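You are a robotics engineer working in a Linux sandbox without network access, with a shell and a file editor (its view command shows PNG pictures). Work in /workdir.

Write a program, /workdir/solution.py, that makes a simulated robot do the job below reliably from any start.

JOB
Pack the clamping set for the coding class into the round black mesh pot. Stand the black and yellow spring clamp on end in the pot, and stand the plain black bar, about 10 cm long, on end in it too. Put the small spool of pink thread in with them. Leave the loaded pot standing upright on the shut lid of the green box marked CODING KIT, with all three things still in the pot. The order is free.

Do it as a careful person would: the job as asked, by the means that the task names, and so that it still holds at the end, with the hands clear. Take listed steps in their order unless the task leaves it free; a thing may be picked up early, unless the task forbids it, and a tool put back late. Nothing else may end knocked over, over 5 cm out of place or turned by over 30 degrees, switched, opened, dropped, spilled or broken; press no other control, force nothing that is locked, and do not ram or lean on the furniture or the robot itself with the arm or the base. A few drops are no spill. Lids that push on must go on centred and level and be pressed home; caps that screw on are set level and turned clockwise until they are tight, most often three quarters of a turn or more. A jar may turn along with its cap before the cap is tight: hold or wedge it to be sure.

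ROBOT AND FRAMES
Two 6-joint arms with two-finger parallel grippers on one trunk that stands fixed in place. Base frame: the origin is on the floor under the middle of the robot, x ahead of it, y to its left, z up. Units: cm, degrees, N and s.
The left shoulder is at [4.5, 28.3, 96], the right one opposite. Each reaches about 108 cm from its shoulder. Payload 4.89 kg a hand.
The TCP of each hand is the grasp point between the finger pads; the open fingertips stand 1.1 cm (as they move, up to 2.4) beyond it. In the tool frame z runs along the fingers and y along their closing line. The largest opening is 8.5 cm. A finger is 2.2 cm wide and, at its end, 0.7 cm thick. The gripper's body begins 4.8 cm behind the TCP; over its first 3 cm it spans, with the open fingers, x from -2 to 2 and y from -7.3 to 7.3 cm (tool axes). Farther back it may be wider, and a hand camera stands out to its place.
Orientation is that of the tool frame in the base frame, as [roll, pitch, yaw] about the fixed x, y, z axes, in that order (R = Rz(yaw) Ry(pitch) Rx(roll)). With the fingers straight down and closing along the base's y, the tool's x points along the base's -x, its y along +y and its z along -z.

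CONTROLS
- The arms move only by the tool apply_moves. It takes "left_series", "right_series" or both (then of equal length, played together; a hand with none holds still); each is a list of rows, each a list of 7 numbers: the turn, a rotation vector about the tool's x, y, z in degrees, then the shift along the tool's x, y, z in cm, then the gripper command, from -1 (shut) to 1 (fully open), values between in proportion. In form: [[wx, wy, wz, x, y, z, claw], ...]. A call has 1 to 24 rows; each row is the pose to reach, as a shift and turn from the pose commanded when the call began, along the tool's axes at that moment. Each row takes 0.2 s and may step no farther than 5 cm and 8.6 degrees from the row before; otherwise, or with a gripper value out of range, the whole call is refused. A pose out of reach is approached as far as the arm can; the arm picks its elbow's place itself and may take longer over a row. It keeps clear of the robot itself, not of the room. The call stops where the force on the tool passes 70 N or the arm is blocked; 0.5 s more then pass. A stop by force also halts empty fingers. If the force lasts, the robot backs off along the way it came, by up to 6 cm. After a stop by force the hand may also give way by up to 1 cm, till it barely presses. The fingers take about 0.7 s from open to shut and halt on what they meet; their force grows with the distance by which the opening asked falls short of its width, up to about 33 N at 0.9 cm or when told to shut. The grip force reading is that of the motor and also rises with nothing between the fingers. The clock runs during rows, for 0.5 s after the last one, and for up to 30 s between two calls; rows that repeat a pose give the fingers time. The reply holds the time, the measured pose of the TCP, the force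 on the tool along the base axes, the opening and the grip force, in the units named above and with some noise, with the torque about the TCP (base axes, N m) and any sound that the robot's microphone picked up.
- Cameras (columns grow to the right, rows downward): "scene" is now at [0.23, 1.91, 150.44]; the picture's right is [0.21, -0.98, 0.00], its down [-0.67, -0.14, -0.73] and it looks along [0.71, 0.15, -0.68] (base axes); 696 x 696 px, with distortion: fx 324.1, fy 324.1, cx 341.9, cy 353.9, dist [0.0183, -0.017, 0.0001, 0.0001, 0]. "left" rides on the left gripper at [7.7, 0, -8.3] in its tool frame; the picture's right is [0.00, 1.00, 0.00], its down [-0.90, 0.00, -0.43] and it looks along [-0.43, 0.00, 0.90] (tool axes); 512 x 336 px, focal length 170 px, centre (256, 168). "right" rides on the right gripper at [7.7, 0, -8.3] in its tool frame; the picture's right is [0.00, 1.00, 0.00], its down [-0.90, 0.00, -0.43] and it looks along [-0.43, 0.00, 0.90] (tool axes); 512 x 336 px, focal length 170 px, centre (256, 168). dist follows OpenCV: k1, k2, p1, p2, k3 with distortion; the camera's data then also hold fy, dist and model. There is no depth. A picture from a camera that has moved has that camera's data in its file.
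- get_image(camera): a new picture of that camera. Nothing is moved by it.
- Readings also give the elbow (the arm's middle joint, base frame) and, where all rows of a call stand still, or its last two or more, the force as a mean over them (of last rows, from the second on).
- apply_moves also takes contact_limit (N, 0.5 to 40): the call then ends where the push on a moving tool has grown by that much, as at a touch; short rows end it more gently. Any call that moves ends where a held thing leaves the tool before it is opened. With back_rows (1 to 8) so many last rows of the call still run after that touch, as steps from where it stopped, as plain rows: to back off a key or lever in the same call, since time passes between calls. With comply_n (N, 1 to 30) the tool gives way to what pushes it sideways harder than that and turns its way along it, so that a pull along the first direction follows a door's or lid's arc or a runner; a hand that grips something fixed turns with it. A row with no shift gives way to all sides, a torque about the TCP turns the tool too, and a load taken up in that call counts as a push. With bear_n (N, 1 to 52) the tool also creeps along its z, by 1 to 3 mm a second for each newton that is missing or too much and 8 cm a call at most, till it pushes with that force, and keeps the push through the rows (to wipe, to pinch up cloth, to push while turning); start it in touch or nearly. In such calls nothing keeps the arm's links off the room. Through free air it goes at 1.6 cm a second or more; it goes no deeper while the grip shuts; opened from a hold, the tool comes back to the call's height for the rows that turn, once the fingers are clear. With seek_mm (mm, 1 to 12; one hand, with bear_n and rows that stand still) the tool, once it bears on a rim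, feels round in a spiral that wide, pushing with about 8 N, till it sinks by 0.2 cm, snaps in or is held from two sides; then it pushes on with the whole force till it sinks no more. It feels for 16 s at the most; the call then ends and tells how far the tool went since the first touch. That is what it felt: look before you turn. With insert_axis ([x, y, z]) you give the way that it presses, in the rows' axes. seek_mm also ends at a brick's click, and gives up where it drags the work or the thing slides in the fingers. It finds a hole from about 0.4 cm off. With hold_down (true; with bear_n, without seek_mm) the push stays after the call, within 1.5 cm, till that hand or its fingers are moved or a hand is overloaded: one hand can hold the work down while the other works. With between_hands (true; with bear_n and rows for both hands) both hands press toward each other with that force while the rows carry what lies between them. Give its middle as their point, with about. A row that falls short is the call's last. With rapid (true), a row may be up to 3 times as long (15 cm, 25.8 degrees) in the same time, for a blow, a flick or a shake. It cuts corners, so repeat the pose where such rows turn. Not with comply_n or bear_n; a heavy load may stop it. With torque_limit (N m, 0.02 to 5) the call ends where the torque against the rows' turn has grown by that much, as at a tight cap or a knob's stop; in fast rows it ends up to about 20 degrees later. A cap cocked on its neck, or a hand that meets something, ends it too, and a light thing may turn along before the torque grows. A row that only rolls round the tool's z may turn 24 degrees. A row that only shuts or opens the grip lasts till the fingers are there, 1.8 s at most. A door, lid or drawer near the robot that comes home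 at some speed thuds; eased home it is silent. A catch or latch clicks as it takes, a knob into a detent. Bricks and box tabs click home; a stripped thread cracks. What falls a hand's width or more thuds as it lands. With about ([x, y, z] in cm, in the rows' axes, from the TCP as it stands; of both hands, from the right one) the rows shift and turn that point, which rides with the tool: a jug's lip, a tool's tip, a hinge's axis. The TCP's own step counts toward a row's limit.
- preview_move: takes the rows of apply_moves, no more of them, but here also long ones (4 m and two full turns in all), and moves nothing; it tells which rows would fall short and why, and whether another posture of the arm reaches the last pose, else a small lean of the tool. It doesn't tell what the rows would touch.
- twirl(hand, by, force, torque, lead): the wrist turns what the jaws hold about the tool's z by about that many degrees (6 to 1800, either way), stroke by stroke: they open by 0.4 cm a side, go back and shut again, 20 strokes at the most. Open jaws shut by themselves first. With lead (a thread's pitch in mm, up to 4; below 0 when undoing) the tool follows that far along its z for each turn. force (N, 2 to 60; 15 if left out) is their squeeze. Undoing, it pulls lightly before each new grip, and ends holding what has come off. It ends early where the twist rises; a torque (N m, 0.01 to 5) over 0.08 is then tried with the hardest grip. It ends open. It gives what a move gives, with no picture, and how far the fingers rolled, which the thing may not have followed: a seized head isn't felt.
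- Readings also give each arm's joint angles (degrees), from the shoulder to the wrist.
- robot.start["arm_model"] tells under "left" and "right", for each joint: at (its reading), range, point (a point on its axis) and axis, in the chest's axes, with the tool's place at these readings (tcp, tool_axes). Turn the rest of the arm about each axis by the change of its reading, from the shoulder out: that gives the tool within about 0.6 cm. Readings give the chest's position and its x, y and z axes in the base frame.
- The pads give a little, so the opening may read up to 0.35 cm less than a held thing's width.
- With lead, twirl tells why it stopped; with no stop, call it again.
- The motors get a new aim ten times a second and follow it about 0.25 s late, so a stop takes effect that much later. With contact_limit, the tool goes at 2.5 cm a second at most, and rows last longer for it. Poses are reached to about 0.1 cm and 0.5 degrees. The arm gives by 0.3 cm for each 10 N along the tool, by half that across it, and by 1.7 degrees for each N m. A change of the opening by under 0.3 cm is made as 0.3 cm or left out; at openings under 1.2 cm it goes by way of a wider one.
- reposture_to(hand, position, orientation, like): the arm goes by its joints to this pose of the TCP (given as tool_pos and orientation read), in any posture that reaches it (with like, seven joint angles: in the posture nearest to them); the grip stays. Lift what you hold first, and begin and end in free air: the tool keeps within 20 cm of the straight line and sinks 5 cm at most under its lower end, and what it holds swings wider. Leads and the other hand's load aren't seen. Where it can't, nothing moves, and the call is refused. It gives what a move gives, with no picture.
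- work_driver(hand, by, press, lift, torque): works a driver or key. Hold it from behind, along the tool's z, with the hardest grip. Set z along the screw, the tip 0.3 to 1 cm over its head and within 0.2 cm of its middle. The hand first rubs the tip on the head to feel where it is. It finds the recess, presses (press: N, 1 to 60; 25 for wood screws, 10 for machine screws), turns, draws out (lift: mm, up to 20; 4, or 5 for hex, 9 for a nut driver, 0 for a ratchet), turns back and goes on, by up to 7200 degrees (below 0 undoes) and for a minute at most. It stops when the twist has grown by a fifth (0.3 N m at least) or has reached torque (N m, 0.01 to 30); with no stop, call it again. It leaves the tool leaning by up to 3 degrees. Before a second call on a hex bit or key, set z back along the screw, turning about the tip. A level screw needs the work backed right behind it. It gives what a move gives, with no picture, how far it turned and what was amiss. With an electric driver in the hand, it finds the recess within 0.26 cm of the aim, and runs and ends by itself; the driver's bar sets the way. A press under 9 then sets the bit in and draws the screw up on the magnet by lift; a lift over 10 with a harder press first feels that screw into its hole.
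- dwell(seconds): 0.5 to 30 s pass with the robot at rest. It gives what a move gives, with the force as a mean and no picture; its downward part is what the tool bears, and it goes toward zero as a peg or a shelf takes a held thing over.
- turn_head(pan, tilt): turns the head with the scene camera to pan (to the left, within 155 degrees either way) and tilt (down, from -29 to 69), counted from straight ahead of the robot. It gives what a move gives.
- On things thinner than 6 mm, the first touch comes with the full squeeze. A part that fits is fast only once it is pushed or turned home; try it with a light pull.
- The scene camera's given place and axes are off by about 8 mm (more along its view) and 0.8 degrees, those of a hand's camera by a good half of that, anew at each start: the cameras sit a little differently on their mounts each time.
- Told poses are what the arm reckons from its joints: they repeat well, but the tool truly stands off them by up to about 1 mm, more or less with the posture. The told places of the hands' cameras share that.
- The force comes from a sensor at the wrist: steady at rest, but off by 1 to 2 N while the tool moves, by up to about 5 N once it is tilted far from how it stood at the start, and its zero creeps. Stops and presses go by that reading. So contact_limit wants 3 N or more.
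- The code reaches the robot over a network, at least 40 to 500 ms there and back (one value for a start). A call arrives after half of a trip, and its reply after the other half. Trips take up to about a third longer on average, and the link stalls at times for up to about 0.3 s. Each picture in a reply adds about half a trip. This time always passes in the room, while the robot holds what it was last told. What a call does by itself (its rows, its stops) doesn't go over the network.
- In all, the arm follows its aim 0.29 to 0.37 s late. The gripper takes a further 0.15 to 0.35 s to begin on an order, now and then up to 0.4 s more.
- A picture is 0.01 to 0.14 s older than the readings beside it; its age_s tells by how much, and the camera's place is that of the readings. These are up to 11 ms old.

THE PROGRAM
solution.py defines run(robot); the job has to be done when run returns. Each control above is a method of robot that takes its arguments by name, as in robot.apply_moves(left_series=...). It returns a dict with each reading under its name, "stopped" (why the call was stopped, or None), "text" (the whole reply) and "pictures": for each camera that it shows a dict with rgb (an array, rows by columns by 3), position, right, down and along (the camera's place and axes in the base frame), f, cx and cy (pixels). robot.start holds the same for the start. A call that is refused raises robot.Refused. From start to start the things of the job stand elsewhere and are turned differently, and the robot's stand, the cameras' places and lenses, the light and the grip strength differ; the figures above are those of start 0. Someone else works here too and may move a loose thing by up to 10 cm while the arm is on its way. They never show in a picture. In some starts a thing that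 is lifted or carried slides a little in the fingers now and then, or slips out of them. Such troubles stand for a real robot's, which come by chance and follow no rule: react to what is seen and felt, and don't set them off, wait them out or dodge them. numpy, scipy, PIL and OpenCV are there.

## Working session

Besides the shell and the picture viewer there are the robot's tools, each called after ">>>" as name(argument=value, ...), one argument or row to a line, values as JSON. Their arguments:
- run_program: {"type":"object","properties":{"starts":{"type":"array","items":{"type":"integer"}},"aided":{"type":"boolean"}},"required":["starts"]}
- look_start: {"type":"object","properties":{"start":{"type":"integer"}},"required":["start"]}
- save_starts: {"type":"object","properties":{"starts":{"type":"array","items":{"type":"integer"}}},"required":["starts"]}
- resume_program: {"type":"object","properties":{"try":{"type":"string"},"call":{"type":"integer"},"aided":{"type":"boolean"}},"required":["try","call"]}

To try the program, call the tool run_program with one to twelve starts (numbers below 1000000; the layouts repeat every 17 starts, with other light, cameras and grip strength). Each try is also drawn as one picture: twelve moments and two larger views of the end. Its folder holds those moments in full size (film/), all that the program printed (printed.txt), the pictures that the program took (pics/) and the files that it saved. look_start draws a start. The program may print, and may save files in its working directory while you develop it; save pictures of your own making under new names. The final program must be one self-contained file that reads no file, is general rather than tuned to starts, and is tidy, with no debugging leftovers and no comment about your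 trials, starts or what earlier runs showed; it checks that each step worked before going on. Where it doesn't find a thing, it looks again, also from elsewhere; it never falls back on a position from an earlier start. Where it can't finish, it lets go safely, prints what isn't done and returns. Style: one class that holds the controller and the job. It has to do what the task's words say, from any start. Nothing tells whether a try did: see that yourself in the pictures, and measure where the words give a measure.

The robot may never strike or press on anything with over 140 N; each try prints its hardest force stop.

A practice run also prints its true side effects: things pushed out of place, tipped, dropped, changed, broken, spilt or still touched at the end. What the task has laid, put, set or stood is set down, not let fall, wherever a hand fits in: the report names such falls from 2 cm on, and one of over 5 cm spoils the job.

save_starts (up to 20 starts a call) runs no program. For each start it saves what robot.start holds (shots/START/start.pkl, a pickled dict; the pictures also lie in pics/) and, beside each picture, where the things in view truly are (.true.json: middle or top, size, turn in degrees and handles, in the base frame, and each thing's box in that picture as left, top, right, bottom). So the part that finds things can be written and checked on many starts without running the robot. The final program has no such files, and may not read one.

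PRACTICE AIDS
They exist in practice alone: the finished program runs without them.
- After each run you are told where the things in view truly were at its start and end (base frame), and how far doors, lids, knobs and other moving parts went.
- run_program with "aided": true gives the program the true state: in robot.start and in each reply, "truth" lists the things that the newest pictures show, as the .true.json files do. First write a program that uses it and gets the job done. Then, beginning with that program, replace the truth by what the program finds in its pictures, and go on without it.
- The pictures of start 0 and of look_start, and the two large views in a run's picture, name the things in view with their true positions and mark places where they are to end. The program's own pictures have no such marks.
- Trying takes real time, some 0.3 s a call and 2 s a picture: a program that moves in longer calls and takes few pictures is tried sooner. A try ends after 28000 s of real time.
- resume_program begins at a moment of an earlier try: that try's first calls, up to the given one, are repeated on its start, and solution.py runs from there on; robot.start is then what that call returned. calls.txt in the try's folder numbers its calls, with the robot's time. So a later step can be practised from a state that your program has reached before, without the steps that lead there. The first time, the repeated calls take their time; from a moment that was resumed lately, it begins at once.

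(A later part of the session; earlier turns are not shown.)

View /workdir/v/a.png

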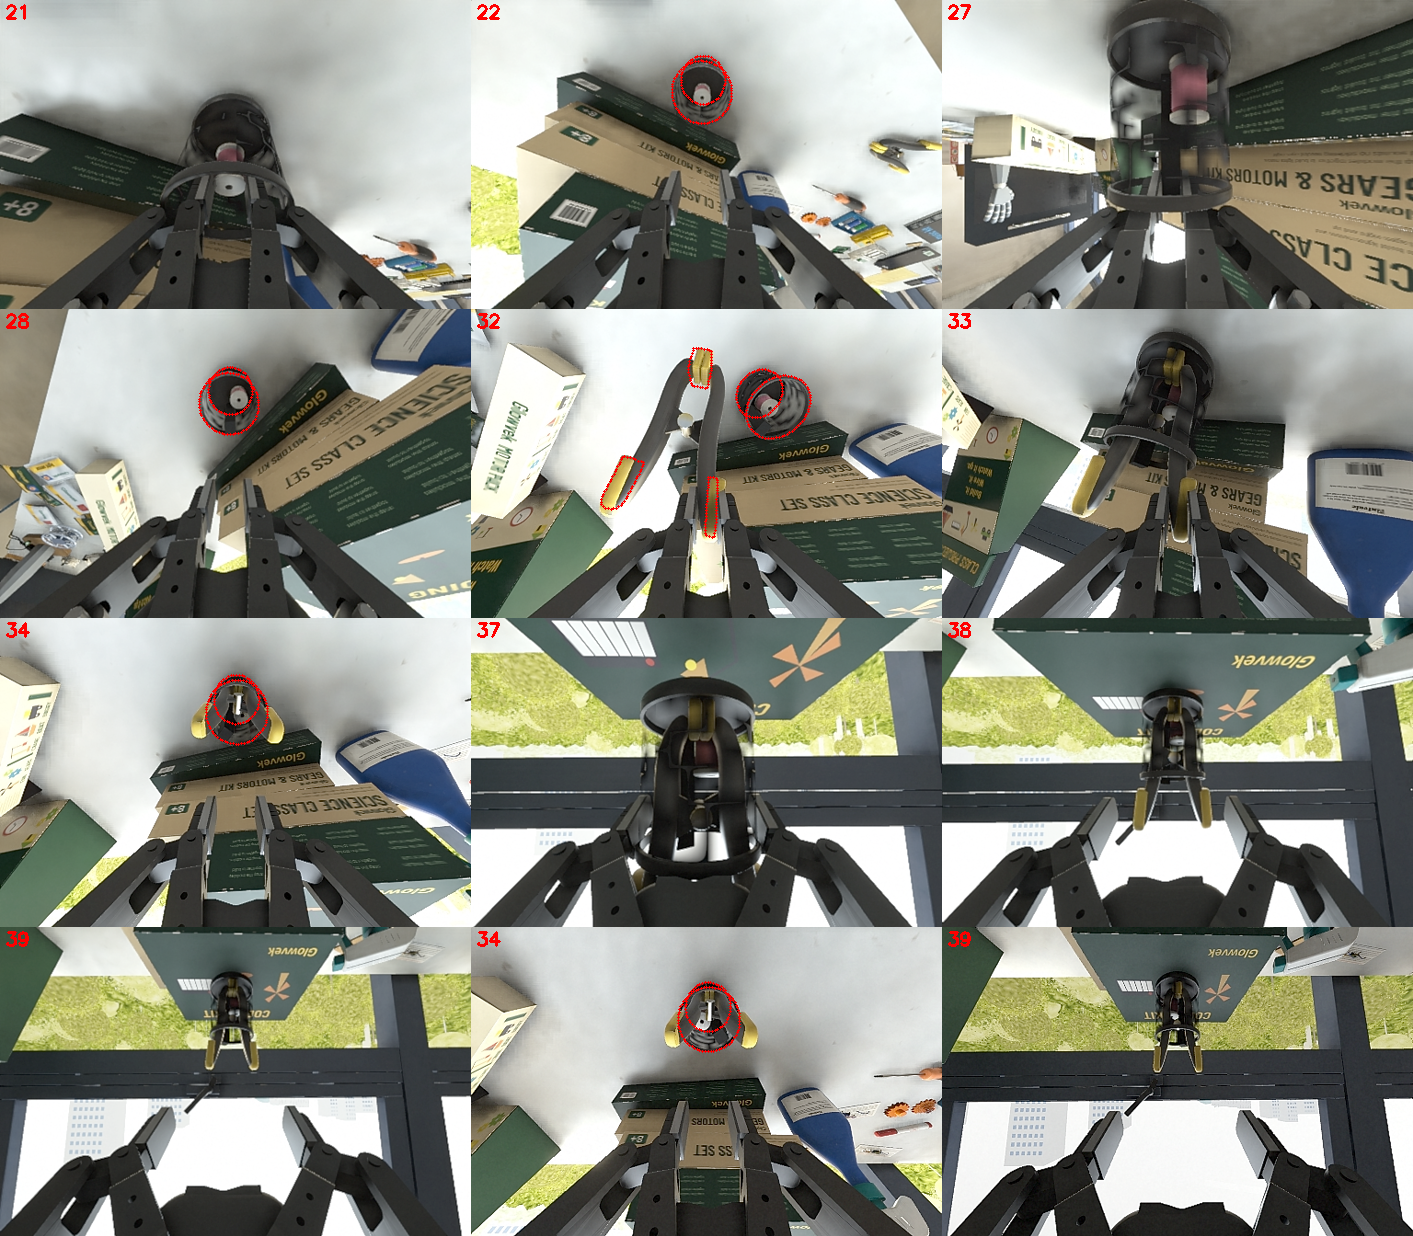

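```bash
cd /workdir && cat build.sh && wc -l src/* && cat src/a_head.py src/b_arm.py
```

```text
#!/bin/bash
# build.sh [dbg|cheat]
cd /workdir
if [ -z "$1" ]; then cat src/[a-z]_*.py > solution.py
else cat src/[a-y]_*.py dbg.py > solution.py; [ "$1" = cheat ] && sed -i 's/^CHEAT = False/CHEAT = True/' solution.py; fi
python3 -c "import ast;ast.parse(open('solution.py').read())"; wc -l solution.py
  175 src/a_head.py
  172 src/b_arm.py
  212 src/d_vision.py
   70 src/e_find.py
   79 src/f_plan.py
  172 src/g_job.py
    4 src/z_tail.py
  884 total
"""Pack a spool, a bar and a spring clamp into a mesh pot, and stand the pot on the kit box.

Lengths are in cm and angles in degrees. Poses are 4 x 4 matrices in the base frame.
Each thing's own frame has its origin at its foot and its z up along it as it stands; a hand
that stands it somewhere comes from its -x side. A thing that lies has that side up.
"""
import itertools

import cv2
import numpy as np
from scipy import ndimage
from scipy.spatial.distance import cdist
from scipy.spatial.transform import Rotation

SIDE = {'left': 1, 'right': -1}
UP = np.array([0., 0., 1.])

BENCH = 81.5                          # height of the bench top
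MAP_CORNER = np.array([10., -70.])    # the map of the bench, in cells of 1 cm
MAP_SHAPE = (110, 170)
WORK_MIDDLE, WORK_SPAN = (62, 15), (20, 50)    # the part of it where the things are looked for first
FLAT = 5.                             # what is lower than this on the bench is passed over, not round

POT_RADIUS, POT_HEIGHT, POT_BORE, POT_FLOOR = 4.0, 9.8, 3.7, 0.4
LENGTH = {'spool': 4.3, 'bar': 10.0, 'clamp': 15.2, 'pot': POT_HEIGHT}
HALF_DEPTH = {'spool': 1.4, 'bar': 0.9, 'clamp': 1.2, 'pot': POT_RADIUS}
WIDTH = {'spool': 2.8, 'bar': 1.6, 'clamp': 1.5, 'pot': 7.75}    # between the jaws
ORDER = ('spool', 'bar', 'clamp')
OPEN = 8.5
SPREAD = {'spool': 5.0, 'bar': 4.0, 'clamp': 4.2, 'pot': OPEN}       # the opening on the way to a grip
SLACK = {'spool': 0.4, 'bar': 0.8, 'clamp': 1.7, 'pot': 1.}          # how much the jaws open to let go
APPROACH = {'spool': 4., 'bar': 4.5, 'clamp': 4.5, 'pot': 8.}        # the last, straight part of that way
LIFT = 13.
AMPLE, TIGHT = 3., 0.                 # room round the arm
NUDGES = {'bar': ((0, 0), (0, 0.5), (0, -0.5), (0.3, 0)), 'clamp': ((0, 0), (-0.5, 0), (-0.3, 0.6), (-0.3, -0.6), (0.5, 0))}
HOLD_SPREAD = {'spool': (0.3, 0.05, 0.3, 0.5, 4, 0.5), 'bar': (0.3, 0.05, 0.3, 0.5, 4, 0.5), 'clamp': (0.3, 0.15, 0.3, 2, 4, 2)}
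LEAST_FOUND = {'spool': (0.25, 0, 0), 'bar': (0.6,), 'clamp': (0.3, 0.3, 0.3), 'pot': (0.25, 0.25)}
FINGERTIP = 2.4                       # beyond the TCP, with the jaws on a slim thing
REACH_IN = 4.0                        # so far the fingertips get into the pot with the spool between them

SHOULDER, UPPER_ARM, FOREARM, WRIST_OUT, WRIST_ASIDE, HAND = (6, 42, 96), 42.5, 39.2, 10., 13.4, 24.2
JOINT_RANGES = np.array([(-165, 165), (-90, 108), (12, 158), (-60, 265), (12, 165), (-170, 170)])


def frame(position=(0, 0, 0), **turns):
    """A pose at position, turned about its own axes in the order given."""
    pose = np.eye(4)
    for axis, angle in turns.items():
        i, j = {'x': (1, 2), 'y': (2, 0), 'z': (0, 1)}[axis]
        turn = np.eye(4)
        turn[i, i] = turn[j, j] = np.cos(np.radians(angle))
        turn[j, i] = np.sin(np.radians(angle))
        turn[i, j] = -turn[j, i]
        pose = pose @ turn
    pose[:3, 3] = position
    return pose


def tool(position, heading=0., tilt=0.):
    """The fingers point down, swung toward heading by tilt, with the camera behind them."""
    return frame(position, z=heading, y=180 - tilt)


def shifted(pose, offset):
    return frame(offset) @ pose


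def placed(pose, points):
    """Points, or spheres with their radius in a fourth column, taken out of the frame pose."""
    points = np.array(points, float)
    points[..., :3] = points[..., :3] @ pose[:3, :3].T + pose[:3, 3]
    return points


def apart(first, second):
    """The distance and the angle between two poses."""
    cosine = (np.sum(first[:3, :3] * second[:3, :3]) - 1) / 2
    return np.linalg.norm(first[:3, 3] - second[:3, 3]), np.degrees(np.arccos(np.clip(cosine, -1, 1)))


def toward(heading):
    return np.array([np.cos(np.radians(heading)), np.sin(np.radians(heading)), 0.])


def bearing(vector):
    return np.degrees(np.arctan2(vector[1], vector[0]))


def ring(radius, *heights, count=32):
    return np.array([radius * toward(a) + z * UP for z in heights for a in np.arange(count) * 360 / count])


def lattice(*axes):
    return np.array(list(itertools.product(*axes)), float)


def map_points(cell):
    xs, ys = np.meshgrid(*(c + np.arange(0, n, cell) for c, n in zip(MAP_CORNER, MAP_SHAPE)), indexing='ij')
    return np.dstack([xs, ys, np.full_like(xs, BENCH)])


def mirrored(*spheres):
    return np.vstack([spheres, np.multiply(spheres, [1, -1, 1, 1])])


def sleeve(side):
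    """The yellow sleeve on one of the clamp's handles."""
    sections = ((10.85, 1.15, 3.15, 3.85), (14.3, 1.1, 3.75, 4.5), (14.9, 0.8, 3.85, 4.55), (15.2, 0.35, 4.0, 4.5))
    return np.vstack([lattice((-half, half), (side * inner, side * outer), [z]) for z, half, inner, outer in sections])


def pad(side, thickness, root):
    """As much of a pad of the open gripper as lies before root, with its rounded tip."""
    sections = ((root, 1.1), (0.65, 1.1), (0.87, 1.04), (1.04, 0.87), (1.1, 0.65))
    faces = side * OPEN / 2, side * (OPEN / 2 + thickness)
    return np.vstack([lattice((-half, half), faces, [z]) for z, half in sections])


def low_grip(name, height, tilt, aside=0., splay=0.):
    """The tool in a thing's frame, with the fingertips just clear of the bench while the thing lies."""
    depth = HALF_DEPTH[name] - 0.25 - 1.1 * np.cos(np.radians(tilt))
    return frame([depth, aside, height], x=splay) @ tool([0, 0, 0], 0, tilt) @ frame([0, 0, -FINGERTIP])


# The convex parts by whose outlines a thing is measured, each with the tone that marks it.
OUTLINES = {
    'spool': [('pink', ring(1.25, 0.35, 3.95)), ('light', ring(1.4, 4.0, 4.3)), ('dark', ring(0.3, 4.3, count=12))],
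    'bar': [('dark', lattice((-0.9, 0.9), (-0.8, 0.8), (0, 10)))],
    'clamp': [('yellow', lattice((-1.1, 1.1), (-0.8, 0.8), (0, 2.15))), ('yellow', sleeve(1)), ('yellow', sleeve(-1))],
    'pot': [('dark', ring(POT_RADIUS, 9.3, 9.75)), ('dark', ring(3.93, 0.05, 1.1))],
    'pads': [('dark', pad(side, *part)) for side in (1, -1) for part in ((0.75, 0.2), (0.1, -2.65))],
}

# Spheres (x, y, z, radius) that fill each thing, and the robot's trunk and the rigid part of a hand.
BODIES = {
    'spool': lattice([0], [0], (1.4, 2.9), [1.7]),
    'bar': lattice([0], [0], (1, 3, 5, 7, 9), [1.2]),
    'clamp': mirrored(*[(0, y, z, 1.3) for y, z in ((0, 1), (0.9, 3.5), (1.3, 6), (1.9, 9), (3.2, 12), (3.7, 14.3))]),
    'pot': np.c_[ring(2.9, 1.2, 4, 6.5, 8.8, count=10), np.full(40, 1.2)],
    'trunk': np.vstack([lattice([0], [0], range(70, 151, 10), [13]), lattice([5], (-42, -28, 28, 42), [96], [8])]),
    'hand': np.array([(0, 5, -7, 2.1), (0, -5, -7, 2.1), (8.3, 0, -9.8, 2.1), (5, 0, -11, 2), (-4.3, 0, -10.5, 2.2),
                      (0, 0, -9, 3.9), (0, 0, -12.5, 3.9), (0, 0, -16, 4), (0, 0, -20, 4.4), (0, 0, -25, 5)]),
}

# The tool in each thing's frame, the best ways first.
GRIPS = {
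    'spool': [tool([-0.4, 0, 3.5], 0, 16) @ frame([0, 0, -FINGERTIP])],
    'bar': [low_grip('bar', height, tilt) for height, tilt in ((8.2, 46), (8.4, 54), (8.7, 62))],
    'clamp': [low_grip('clamp', 12.3, tilt, 3.55 * side, -12 * side) for tilt in (55, 48, 63, 71) for side in (1, -1)],
    'pot': [tool([0.2, 0, 7.7], 0, 58)],
}


class Setback(Exception):
    """A step did not work out and has to be tried anew."""


class PotPacker:

    def __init__(self, robot):
        self.robot = robot
        self.state = robot.start
        self.aim = {hand: self.measured(hand) for hand in SIDE}
        self.opening = dict.fromkeys(SIDE, OPEN)
        self.mount_error = {hand: np.zeros(3) for hand in SIDE}
        self.white_gain = {hand: np.ones(3, np.float32) for hand in SIDE}
        self.heights = None      # of all that stays on the bench
        self.room = None         # the distance from that, cell by cell
        self.lid = None          # the middle of the kit box's lid
        self.things = {}         # poses of the pot and of what still lies about
        self.packed = {}         # poses of what is in the pot, from the pot's foot
        self.doubted = {name: [] for name in LENGTH}    # places where a close look found nothing
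        self.hand = None         # the hand at work
        self.load = None         # the name of what it holds
        self.hold = None         # the pose of that in the tool's frame

    # ------------------------------------------------------------------ the arms

    @staticmethod
    def joints(hand, pose):
        """The arm's six angles for a pose of the tool, or None if that is out of easy reach."""
        side, along = SIDE[hand], pose[:3, 2]
        wrist = pose[:3, 3] - HAND * along - np.multiply(SHOULDER, [1, side, 1])
        if np.hypot(*wrist[:2]) < 1.5 * WRIST_ASIDE:
            return None
        pan = np.arctan2(wrist[1], wrist[0]) + np.arcsin(side * WRIST_ASIDE / np.hypot(*wrist[:2]))
        out, aside = np.array([np.cos(pan), np.sin(pan), 0]), np.array([-np.sin(pan), np.cos(pan), 0])
        dip = np.arctan2(-along @ out, -along[2])
        link = np.cos(dip) * out - np.sin(dip) * UP
        x, z = (wrist - WRIST_OUT * link) @ out, (wrist - WRIST_OUT * link)[2]
        cosine = (x * x + z * z - UPPER_ARM ** 2 - FOREARM ** 2) / (2 * UPPER_ARM * FOREARM)
        if abs(cosine) > 1:
            return None
        elbow = np.arccos(cosine)
        lift = np.arctan2(x, z) - np.arctan2(FOREARM * np.sin(elbow), UPPER_ARM + FOREARM * cosine)
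        roll = -side * np.arctan2(link @ pose[:3, 1], -link @ pose[:3, 0])
        swing = np.pi / 2 + side * np.arcsin(np.clip(along @ aside, -1, 1))
        angles = np.degrees([-side * pan, lift, elbow, lift + elbow - dip, swing, roll])
        return angles if ((angles > JOINT_RANGES[:, 0]) & (angles < JOINT_RANGES[:, 1])).all() else None

    @staticmethod
    def links(hand, angles):
        """The pose of the tool at these angles, and spheres that fill the forearm and the wrist."""
        side = SIDE[hand]
        elbow = frame(np.multiply(SHOULDER, [1, side, 1]), z=-side * angles[0], y=angles[1]) \
            @ frame([0, 0, UPPER_ARM], y=angles[2])
        wrist = elbow @ frame([0, 0, FOREARM], y=-angles[3])
        flange = wrist @ frame([WRIST_OUT, -WRIST_ASIDE * side, 0], x=side * (angles[4] - 90), y=180, z=-side * angles[5])
        forearm = placed(elbow, lattice([0], [0], FOREARM - np.arange(0, 31, 6), [5.5]))
        housings = placed(wrist, [(0, -7 * side, 0, 4.6), *[(x, -WRIST_ASIDE * side, 0, 4.6) for x in (-2, 4)]])
        return flange @ frame([0, 0, HAND]), np.vstack([forearm, housings])

    def body(self, hand, angles, opening):
        """Spheres that fill an arm, the fingertips' eight first."""
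        pose, arm = self.links(hand, angles)
        half = opening / 2
        tips = mirrored(*lattice((-0.55, 0.55), [half + 0.4], (1.7 - half / 4, 0.3 - half / 4), [0.6]))
        fingers = mirrored((0, half + 0.9, -2.2, 1.4), (0, half / 2 + 2.8, -4.5, 1.9))
        return np.vstack([placed(pose, np.vstack([tips, fingers, BODIES['hand']])), arm])

    def obstacles(self, hand, but=()):
        """Spheres that fill the trunk, the other arm and the things of the job."""
        other = self.other(hand)
        poses = dict(self.things, **{name: self.things['pot'] @ pose for name, pose in self.packed.items()})
        parked = self.joints(other, self.rest(other))
        return np.vstack([BODIES['trunk'], self.body(other, parked, OPEN),
                          *[placed(pose, BODIES[name]) for name, pose in poses.items() if name not in but]])

    def clearance(self, hand, pose, obstacles, opening=OPEN, load=None, cruising=False):
        """The least distance of the arm and its load from anything, with the tool at pose."""
        angles = self.joints(hand, pose)
        if angles is None:
            return -np.inf
        body = self.body(hand, angles, opening)
        floor = body[12:, 2] - body[12:, 3] - BENCH
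        if load is not None:
            body = np.vstack([body, placed(pose, load)])
        if cruising:
            floor = body[:, 2] - body[:, 3] - BENCH - FLAT
        room = (cdist(body[:, :3], obstacles[:, :3]) - obstacles[:, 3]).min(1)
        if self.room is not None:
            cells = (body[:, :3] - [*MAP_CORNER, BENCH]).T
            room = np.minimum(room, ndimage.map_coordinates(self.room, cells, order=1, mode='nearest'))
        return min((room - body[:, 3]).min(), floor.min())

    @staticmethod
    def other(hand):
        return 'right' if hand == 'left' else 'left'

    @staticmethod
    def rest(hand):
        return tool([30, 52 * SIDE[hand], 122])

    def measured(self, hand):
        pose = frame(self.state[hand + '_tool_pos'])
        pose[:3, :3] = Rotation.from_euler('xyz', self.state[hand + '_orientation'], degrees=True).as_matrix()
        return pose

    # ------------------------------------------------------------------ motion

    def play(self, poses, **options):
        """Take the hand at work through poses. Returns whether it got there without a stop."""
        hand = self.hand
        claw = float(np.clip(2 * self.opening[hand] / OPEN - 1, -1, 1))
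        for first in range(0, len(poses), 24):
            part = poses[first:first + 24]
            steps = np.linalg.inv(self.aim[hand]) @ np.array(part)
            turns = Rotation.from_matrix(steps[:, :3, :3]).as_rotvec(degrees=True)
            rows = np.c_[turns, steps[:, :3, 3], np.full(len(part), claw)]
            self.state = self.robot.apply_moves(**{hand + '_series': rows.tolist()}, **options)
            self.aim[hand] = part[-1]
            if self.state['stopped'] or np.any(np.greater(apart(self.measured(hand), part[-1]), (0.6, 3))):
                self.aim[hand] = self.measured(hand)
                return False
        return True

    @staticmethod
    def straight(start, goal, step):
        """Poses on the straight way to goal, at most step apart."""
        distance, angle = apart(start, goal)
        turn = Rotation.from_matrix(start[:3, :3].T @ goal[:3, :3]).as_rotvec()
        count = int(max(distance / step, angle / min(7, 3 * step))) + 1
        poses = []
        for share in np.arange(1, count + 1) / count:
            poses.append(frame(start[:3, 3] + share * (goal - start)[:3, 3]))
            poses[-1][:3, :3] = start[:3, :3] @ Rotation.from_rotvec(share * turn).as_matrix()
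        return poses

    def move(self, *goals, step=2.):
        """Go straight from goal to goal."""
        starts = (self.aim[self.hand], *goals)
        if not self.play([pose for start, goal in zip(starts, goals) for pose in self.straight(start, goal, step)]):
            raise Setback('a move was cut short')

    def feel(self, goal, step=0.5, force=4.):
        """Go toward goal till something is touched. Returns how far short of it that was."""
        self.play(self.straight(self.aim[self.hand], goal, step), contact_limit=force)
        return apart(self.aim[self.hand], goal)[0]

    def jaws(self, opening):
        self.opening[self.hand] = opening
        self.play([self.aim[self.hand]])
        return self.state[self.hand + '_opening']

    def carried(self):
        return placed(self.hold, BODIES[self.load]) if self.load else None

    def route(self, goal):
        """Poses that take the hand at work to goal, bowed up and back as far as is needed to keep clear."""
        hand = self.hand
        first, last = self.joints(hand, self.aim[hand]), self.joints(hand, goal)
        if first is None or last is None:
            raise Setback('a place is out of reach')
        obstacles, load = self.obstacles(hand), self.carried()
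        halfway = self.links(hand, (first + last) / 2)[0]
        share = np.linspace(0, 1, 31)[:, None]
        ways = []
        for back, up in ((0, 0), (0, 5), (5, 5), (0, 12), (10, 10), (0, 20), (10, 20), (20, 10), (-8, 14), (15, 30)):
            via = self.joints(hand, shifted(halfway, [-back, 0, up]))
            if via is None:
                continue
            angles = first + share * (last - first) + 4 * share * (1 - share) * (via - (first + last) / 2)
            poses = [self.links(hand, row)[0] for row in angles]
            room = [self.clearance(hand, pose, obstacles, self.opening[hand], load, True) for pose in poses]
            wanted = np.minimum(3, np.minimum(room[0] + 8 * share[:, 0], room[-1] + 8 * share[::-1, 0]))
            ways.append((np.min(room - wanted), min(room[1:]) - min(room[0], room[-1], 0.7), angles, poses))
            if ways[-1][0] > -0.2:
                break
        _, spare, angles, poses = max(ways, key=lambda way: way[0], default=(0, -1, None, None))
        if spare < -0.2:
            raise Setback('there is no free way')
        limits = (3, 6) if self.load else (4.2, 7.2)
        effort = np.cumsum([0] + [np.max(np.divide(apart(a, b), limits)) + 1e-6 for a, b in zip(poses, poses[1:])])
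        marks = np.linspace(0, effort[-1], int(effort[-1]) + 2)[1:]
        return [self.links(hand, [np.interp(mark, effort, joint) for joint in angles.T])[0] for mark in marks]

    def travel(self, goal):
        if not self.play(self.route(goal)):
            raise Setback('a move was cut short')

    def use(self, hand):
        """Make this the hand at work, with the other one out of its way."""
        other = self.other(hand)
        if apart(self.aim[other], self.rest(other))[0] > 1:
            self.hand = other
            self.travel(self.rest(other))
        self.hand = hand
```

```bash
cd /workdir && cat src/d_vision.py src/e_find.py
```

```text
    # ------------------------------------------------------------------ pictures

    def picture(self):
        return self.robot.get_image(camera=self.hand)['pictures'][self.hand]

    def look(self):
        return self.prepare(self.picture())

    def prepare(self, picture):
        """A picture of the hand at work, with the camera's place corrected and the tones sorted out."""
        axes = np.array([picture['right'], picture['down'], picture['along']])
        view = {'axes': axes, 'position': picture['position'] + self.mount_error[self.hand] @ axes,
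                'f': picture['f'], 'centre': np.array([picture['cx'], picture['cy']]) - 0.5, 'rgb': picture['rgb']}
        rgb = cv2.GaussianBlur(picture['rgb'].astype(np.float32), (0, 0), 0.6) * self.white_gain[self.hand]
        red, green, blue = cv2.split(rgb)
        grey = (red + green + blue) / 3
        view['light'] = np.minimum(grey / np.float32(np.percentile(grey[:200], 85) + 1), 1.5)
        view['dark'] = 1 - np.minimum(view['light'], 1)
        view['colour'] = np.ptp(rgb, axis=2) / (grey + 20)
        view['green'] = green - np.maximum(1.08 * red, 0.95 * blue)
        view['yellow'] = np.clip((np.minimum(green, 3 * red - 2.2 * green) - blue) / (red + 20) * 4 - 0.7, 0, 1)
        view['pink'] = np.clip(np.minimum(red - green, 4 * (blue - green) + 0.15 * red) / (red + 10) * 3.5 - 0.25, 0, 1)
        return view

    @staticmethod
    def project(view, points):
        local = (points - view['position']) @ view['axes'].T
        return (view['centre'] + view['f'] * local[..., :2] / np.maximum(local[..., 2:], 0.1)).astype(np.float32)

    @staticmethod
    def sample(image, pixels):
        return cv2.remap(image, pixels.astype(np.float32), None, cv2.INTER_LINEAR, borderMode=cv2.BORDER_REPLICATE)

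    @staticmethod
    def in_sight(pixels):
        """Whether these pixels lie in the picture and clear of the open gripper."""
        aside = np.abs(pixels[..., 0] - 255.5)
        lowest = np.interp(aside, [0, 40, 50, 90, 130, 256], [280, 280, 190, 190, 240, 265])
        return (aside < 255) & (pixels[..., 1] > 0) & (pixels[..., 1] < lowest)

    def outline(self, view, corners, spacing=3.):
        """Points in space along the outline of a convex part, and their outward normals in the picture."""
        pixels = self.project(view, corners)
        hull = cv2.convexHull(pixels, returnPoints=False)[:, 0]
        sides = np.roll(pixels[hull], -1, 0) - pixels[hull]
        lengths = np.linalg.norm(sides, axis=1) + 1e-6
        count = int(np.clip(lengths.sum() / spacing, 6, 70))
        along = np.interp((np.arange(count) + 0.5) / count * lengths.sum(),
                          np.r_[0, np.cumsum(lengths)], np.arange(len(hull) + 1))
        side, share = along.astype(int), (along % 1)[:, None]
        points = corners[hull[side]] * (1 - share) + corners[np.roll(hull, -1)[side]] * share
        return points, sides[side][:, ::-1] * [1, -1] / lengths[side, None]

    def contrast(self, view, tone, points, normals, reach):
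        """By how much the tone is stronger just inside the outline than just outside it."""
        pixels = self.project(view, points)
        return self.sample(view[tone], pixels - reach * normals) - self.sample(view[tone], pixels + reach * normals)

    def fit(self, view, name, pose, pivot, spread):
        """Move a thing's pose till its outlines lie on the picture's edges.

        The pose may shift and turn in the axes of pivot; spread tells how far that is to be expected
        (three shifts, three turns). Returns the pose and each part's share of outline that was found.
        """
        spread = np.array(spread, float)
        random = np.random.default_rng(0)
        held = np.linalg.inv(pivot) @ pose
        best, scatter = np.zeros(6), np.eye(6)

        def pivots(draws):
            moves = np.tile(np.eye(4), (len(draws), 1, 1))
            moves[:, :3, :3] = Rotation.from_rotvec(draws[:, 3:] * spread[3:], degrees=True).as_matrix()
            moves[:, :3, 3] = draws[:, :3] * spread[:3]
            return pivot @ moves

        def scores(draws, reach):
            now, tried = pivots(best[None])[0], pivots(draws)
            for tone, corners in OUTLINES[name]:
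                points, normals = self.outline(view, placed(now @ held, corners))
                points = placed(np.linalg.inv(now), points) @ tried[:, :3, :3].transpose(0, 2, 1)
                yield self.contrast(view, tone, points + tried[:, None, :3, 3], normals, reach)

        for reach, count in ((4, 3000), (3, 1000), (2, 600), (2, 600), (1.5, 600), (1.5, 600), (1.2, 600), (1.2, 600)):
            draws = best + random.standard_normal((count, 6)) @ scatter
            draws[0] = best
            merit = np.hstack(list(scores(draws, reach))).mean(1) - 0.002 * (draws ** 2).sum(1)
            elite = draws[np.argsort(-merit)[:25]]
            best = elite[0]
            scatter = 1.3 * np.linalg.cholesky((elite - best).T @ (elite - best) / 25 + 1e-5 * np.eye(6)).T
        found = [float((part > 0.15).mean()) for part in scores(best[None], 2)]
        return pivots(best[None])[0] @ held, found

    def calibrate(self, pictures, pose):
        """Take the camera's colour cast from the bench, and its true place from the open fingertips.

        The last of the pictures was taken with the tool at pose.
        """
        colours = []
        for picture in pictures:
            pixels = self.project(self.prepare(picture), lattice(range(54, 70), range(-26, 50), [BENCH]))
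            colours.extend(self.sample(picture['rgb'], pixels[self.in_sight(pixels)][None])[0].astype(np.float32))
        grey = np.mean(colours, axis=1)
        bench = np.median(np.array(colours)[(grey > np.percentile(grey, 30)) & (grey < np.percentile(grey, 80))], axis=0)
        self.white_gain[self.hand] = bench.mean() / bench
        view = self.prepare(dict(pictures[-1], rgb=np.max([picture['rgb'] for picture in pictures], axis=0)))
        seen, found = self.fit(view, 'pads', pose, pose, (0.5, 0.5, 0.5, 0, 0, 0))
        self.mount_error[self.hand] += view['axes'] @ (pose[:3, 3] - seen[:3, 3])
        return np.mean(found) > 0.25

    # ------------------------------------------------------------------ the bench as a whole

    def plan_view(self, views, tone, height, rank=0.5):
        """The tone on a level plane, in half cells of the map; rank picks among what the views show there."""
        points = map_points(0.5) + height * UP
        layers = []
        for view in views:
            pixels = self.project(view, points)
            layers.append(np.where(self.in_sight(pixels), self.sample(view[tone], pixels), np.inf))
        count = np.isfinite(layers).sum(0)
        chosen = np.take_along_axis(np.sort(layers, axis=0), np.rint((count - 1) * rank).astype(int)[None], 0)[0]
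        return np.where(count > 0, chosen, 0).astype(np.float32)

    def search(self, name, views):
        """The likeliest pose of a thing on the bench, and how well the views bear it out (0 to 1)."""
        planes = {}

        def tone(kind, height, points, yaw=0):
            if (kind, height) not in planes:
                plane = self.plan_view(views, kind, height, 0.5 if kind == 'dark' else 0.7)
                planes[kind, height] = np.pad(plane, 24, mode='edge')
            plane = planes[kind, height]
            cells = np.rint(placed(frame(z=yaw), points)[:, :2] * 2).astype(int) + 24
            return sum(plane[i:i + plane.shape[0] - 48, j:j + plane.shape[1] - 48] for i, j in cells) / len(cells)

        def black(height, inside, outside, yaw=0):
            """How much darker all parts inside are than the parts outside, bar the darkest of those."""
            body = np.max([tone('light', height, part, yaw) for part in inside], axis=0)
            around = np.sort([tone('light', height, part, yaw) for part in outside], axis=0)[:2].mean(0)
            return (around - body) / (around + 0.1) * np.clip(2.5 - 5 * body, 0, 1)

        def spool(_):
            around = ring(4.5, 0, count=16)
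            return tone('pink', 1, ring(0.5, 0, count=4)) - 3 * tone('pink', 1, around) - 6 * tone('yellow', 1, around)

        def pot(_):
            return black(0.6, [ring(1.5, 0, count=8), *np.split(ring(3.2, 0, count=16), 4)], np.split(ring(5.2, 0), 4))

        def bar(yaw):
            inside = [lattice(xs, [0], [0]) for xs in ((-4, -3), (-1.5, 0, 1.5), (3, 4))]
            sides = [lattice(xs, [y], [0]) for xs in ((-4, -2.5, -1), (1, 2.5, 4)) for y in (-2, 2)]
            return black(1.2, inside, sides + [lattice([x], (-0.5, 0.5), [0]) for x in (-6.2, 6.2)], yaw)

        def clamp(yaw):
            tips = [tone('yellow', 1.8, lattice(xs, [y], [0]), yaw) for xs, y in
                    (((-7, -6.2), 0), ((4.3, 5.4, 6.5), 4.05), ((4.3, 5.4, 6.5), -4.05))]
            arms = lattice((-3.5, -1.5, 0.5, 2), (-2.1, 2.1), [0])
            gap = lattice((4.5, 6, 7.5), (-1, 1), [0])
            shade = np.clip(6 * (tone('dark', 1.8, arms, yaw) - tone('dark', 1.8, gap, yaw)), 0, 1)
            return (np.min(tips, axis=0) - 2 * tone('yellow', 1.8, np.vstack([arms, gap]), yaw)) * shade

        score, yaws = {'spool': (spool, [0]), 'pot': (pot, [0]),
                       'bar': (bar, range(0, 180, 6)), 'clamp': (clamp, range(0, 360, 5))}[name]
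        points = map_points(0.5)
        beyond = np.maximum(np.abs(points[..., :2] - WORK_MIDDLE) - WORK_SPAN, 0)
        prior = np.exp(-np.sum(beyond ** 2, axis=2) / 300)
        for place in self.doubted[name]:
            prior[np.linalg.norm(points[..., :2] - place[:2], axis=2) < 3] *= 0.6
        for other, pose in self.things.items():
            if other != name and name == 'bar':
                spheres = placed(pose, BODIES[other])
                prior[cdist(points.reshape(-1, 3)[:, :2], spheres[:, :2]).min(1).reshape(prior.shape) < 2] *= 0.5
        maps = np.array([score(yaw) for yaw in yaws]) * prior
        self.maps = maps
        turn, i, j = np.unravel_index(np.argmax(maps), maps.shape)
        middle = points[i, j]
        pose = frame(middle) if len(yaws) == 1 else self.lying(name, middle, yaws[turn])
        return pose, float(maps[turn, i, j])

    @staticmethod
    def lying(name, middle, yaw):
        """The pose of a thing that lies on the bench with its top end toward yaw."""
        return frame([*middle[:2], BENCH + HALF_DEPTH[name]], z=yaw, y=90) @ frame([0, 0, -LENGTH[name] / 2])

    def stereo_heights(self, views):
        """Heights over the bench, from a row of views that the camera took going sideways."""
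        matcher = cv2.StereoSGBM_create(0, 96, 5, P1=200, P2=800, disp12MaxDiff=1, preFilterCap=31, uniquenessRatio=12,
                                        speckleWindowSize=60, speckleRange=1, mode=cv2.STEREO_SGBM_MODE_HH)
        votes = np.zeros((*MAP_SHAPE, 50), int)
        for first, second in zip(views[1:], views):
            base = second['position'] - first['position']
            axes = Rotation.align_vectors([[1, 0, 0], [0, 0, 1]], [base, first['axes'][2]], [np.inf, 1])[0].as_matrix()
            lens = np.array([[first['f'], 0, first['centre'][0]], [0, first['f'], first['centre'][1]], [0, 0, 1]])
            pair = []
            for view in (first, second):
                image = (255 * (cv2.GaussianBlur(view['rgb'], (0, 0), 0.7) / 255) ** 0.6).astype(np.uint8)
                image = cv2.warpPerspective(image, lens @ axes @ view['axes'].T @ np.linalg.inv(lens), image.shape[1::-1])
                pair.append(cv2.copyMakeBorder(image, 0, 0, 96, 0, cv2.BORDER_REPLICATE))
            disparity = matcher.compute(*pair)[:, 96:] / 16
            rows, columns = np.nonzero(disparity > 12)
            shift = disparity[rows, columns]
            valid = self.in_sight(np.c_[columns, rows]) & self.in_sight(np.c_[columns - shift, rows])
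            rays = np.c_[columns, rows, np.ones_like(rows)] @ np.linalg.inv(lens).T @ axes
            points = first['position'] + rays * (first['f'] * np.linalg.norm(base) / shift)[:, None]
            cells = np.rint(points - [*MAP_CORNER, BENCH]).astype(int)
            shade = np.where(cells[:, 2] < 12, 0.75, 0.3)    # the bare bench gives false matches
            valid &= (first['dark'][rows, columns] > shade) | (first['colour'][rows, columns] > 0.13)
            hit = np.zeros(votes.shape, bool)
            hit[tuple(cells[valid & ((cells >= 0) & (cells < votes.shape)).all(1)].T)] = True
            votes += ndimage.maximum_filter(hit, (1, 1, 3))
        heights = ((votes >= 2) * (np.arange(50) - 0.5)).max(2)
        return ndimage.grey_opening(ndimage.grey_closing(heights, (2, 2)), (2, 2))

    def find_lid(self, views):
        """The middle of the widest level, green top that stands on the bench."""
        heights = ndimage.grey_closing(self.heights, (5, 5))
        widest = np.zeros(MAP_SHAPE, bool)
        for level in range(int(FLAT), 45):
            top = ndimage.binary_opening(np.abs(heights - level) < 1.7, np.ones((12, 12)))
            if top.sum() > widest.sum() and np.mean(self.plan_view(views, 'green', level)[::2, ::2][top] > 0) > 0.4:
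                widest = top
        if not widest.any():
            raise Setback('the kit box is not to be seen')
        return map_points(1)[widest].mean(0) + np.median(heights[widest]) * UP

    def sweep(self, reach=49., height=131.):
        """Pictures from a row of places high over the bench."""
        pictures = []
        for y in range(62, -19, -10):
            pose = tool([reach, y * SIDE[self.hand], height], 0, 18)
            if self.joints(self.hand, pose) is not None:
                self.travel(pose)
                pictures.append(self.picture())
        return pictures

    def survey(self):
        """Calibrate both hands' cameras, map the bench and find everything on it."""
        views = []
        for hand, ys in (('right', (10, -5, -20, -35)), ('left', (0, 15, 30, 45))):
            self.use(hand)
            self.jaws(OPEN)
            pictures = []
            for y in ys:
                self.travel(tool([43, y, 112]))
                pictures.append(self.picture())
            if not self.calibrate(pictures, self.measured(hand)):
                raise Setback('the fingertips are not to be seen')
            views += [self.prepare(picture) for picture in pictures]
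        row = [self.prepare(picture) for picture in self.sweep()]
        self.heights = self.stereo_heights(row)
        self.lid = self.find_lid(row)
        for name in ('pot', 'clamp', 'spool', 'bar'):
            self.things[name] = self.search(name, views + row)[0]
        cells = map_points(1)[..., :2].reshape(-1, 2)
        for name, pose in self.things.items():
            near = cdist(cells, placed(pose, BODIES[name])[:, :2]).min(1).reshape(MAP_SHAPE) < 3.7
            self.heights[near & (self.heights < (POT_HEIGHT + 4 if name == 'pot' else FLAT + 3))] = 0
        solid = (self.heights[..., None] >= np.arange(70)) & (self.heights[..., None] > FLAT)
        self.room = ndimage.distance_transform_edt(~solid) - 0.5

    def refine(self, view, name, pose, spread=0.8):
        """The pose of a thing that rests about at pose, or None if the view does not bear that out."""
        pivot = frame(placed(pose, [0, 0, LENGTH[name] / 2]))
        pose, found = self.fit(view, name, pose, pivot, (spread, spread, 0, 0, 0, 0 if pose[2, 2] > 0.9 else 6 * spread))
        return pose if np.all(np.greater(found, LEAST_FOUND[name])) else None

    def confirm(self, name, view, spread=0.8):
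        """Measure a thing where it is thought to be, or else find it anew. Returns how far off it was."""
        before = self.things[name]
        pose = self.refine(view, name, before, spread)
        if pose is None:
            self.rise()
            self.doubted[name].append(placed(before, [0, 0, LENGTH[name] / 2]))
            self.seek(name)
            return np.inf
        self.things[name] = pose
        return max(np.divide(apart(before, pose), (1, 8)))

    def seek(self, name):
        """Look over the whole bench for a thing, nearer to it each time."""
        reach, height = ((49, 131), (56, 122), (44, 120))[len(self.doubted[name]) % 3]
        self.things[name] = self.search(name, [self.prepare(picture) for picture in self.sweep(reach, height)])[0]
```

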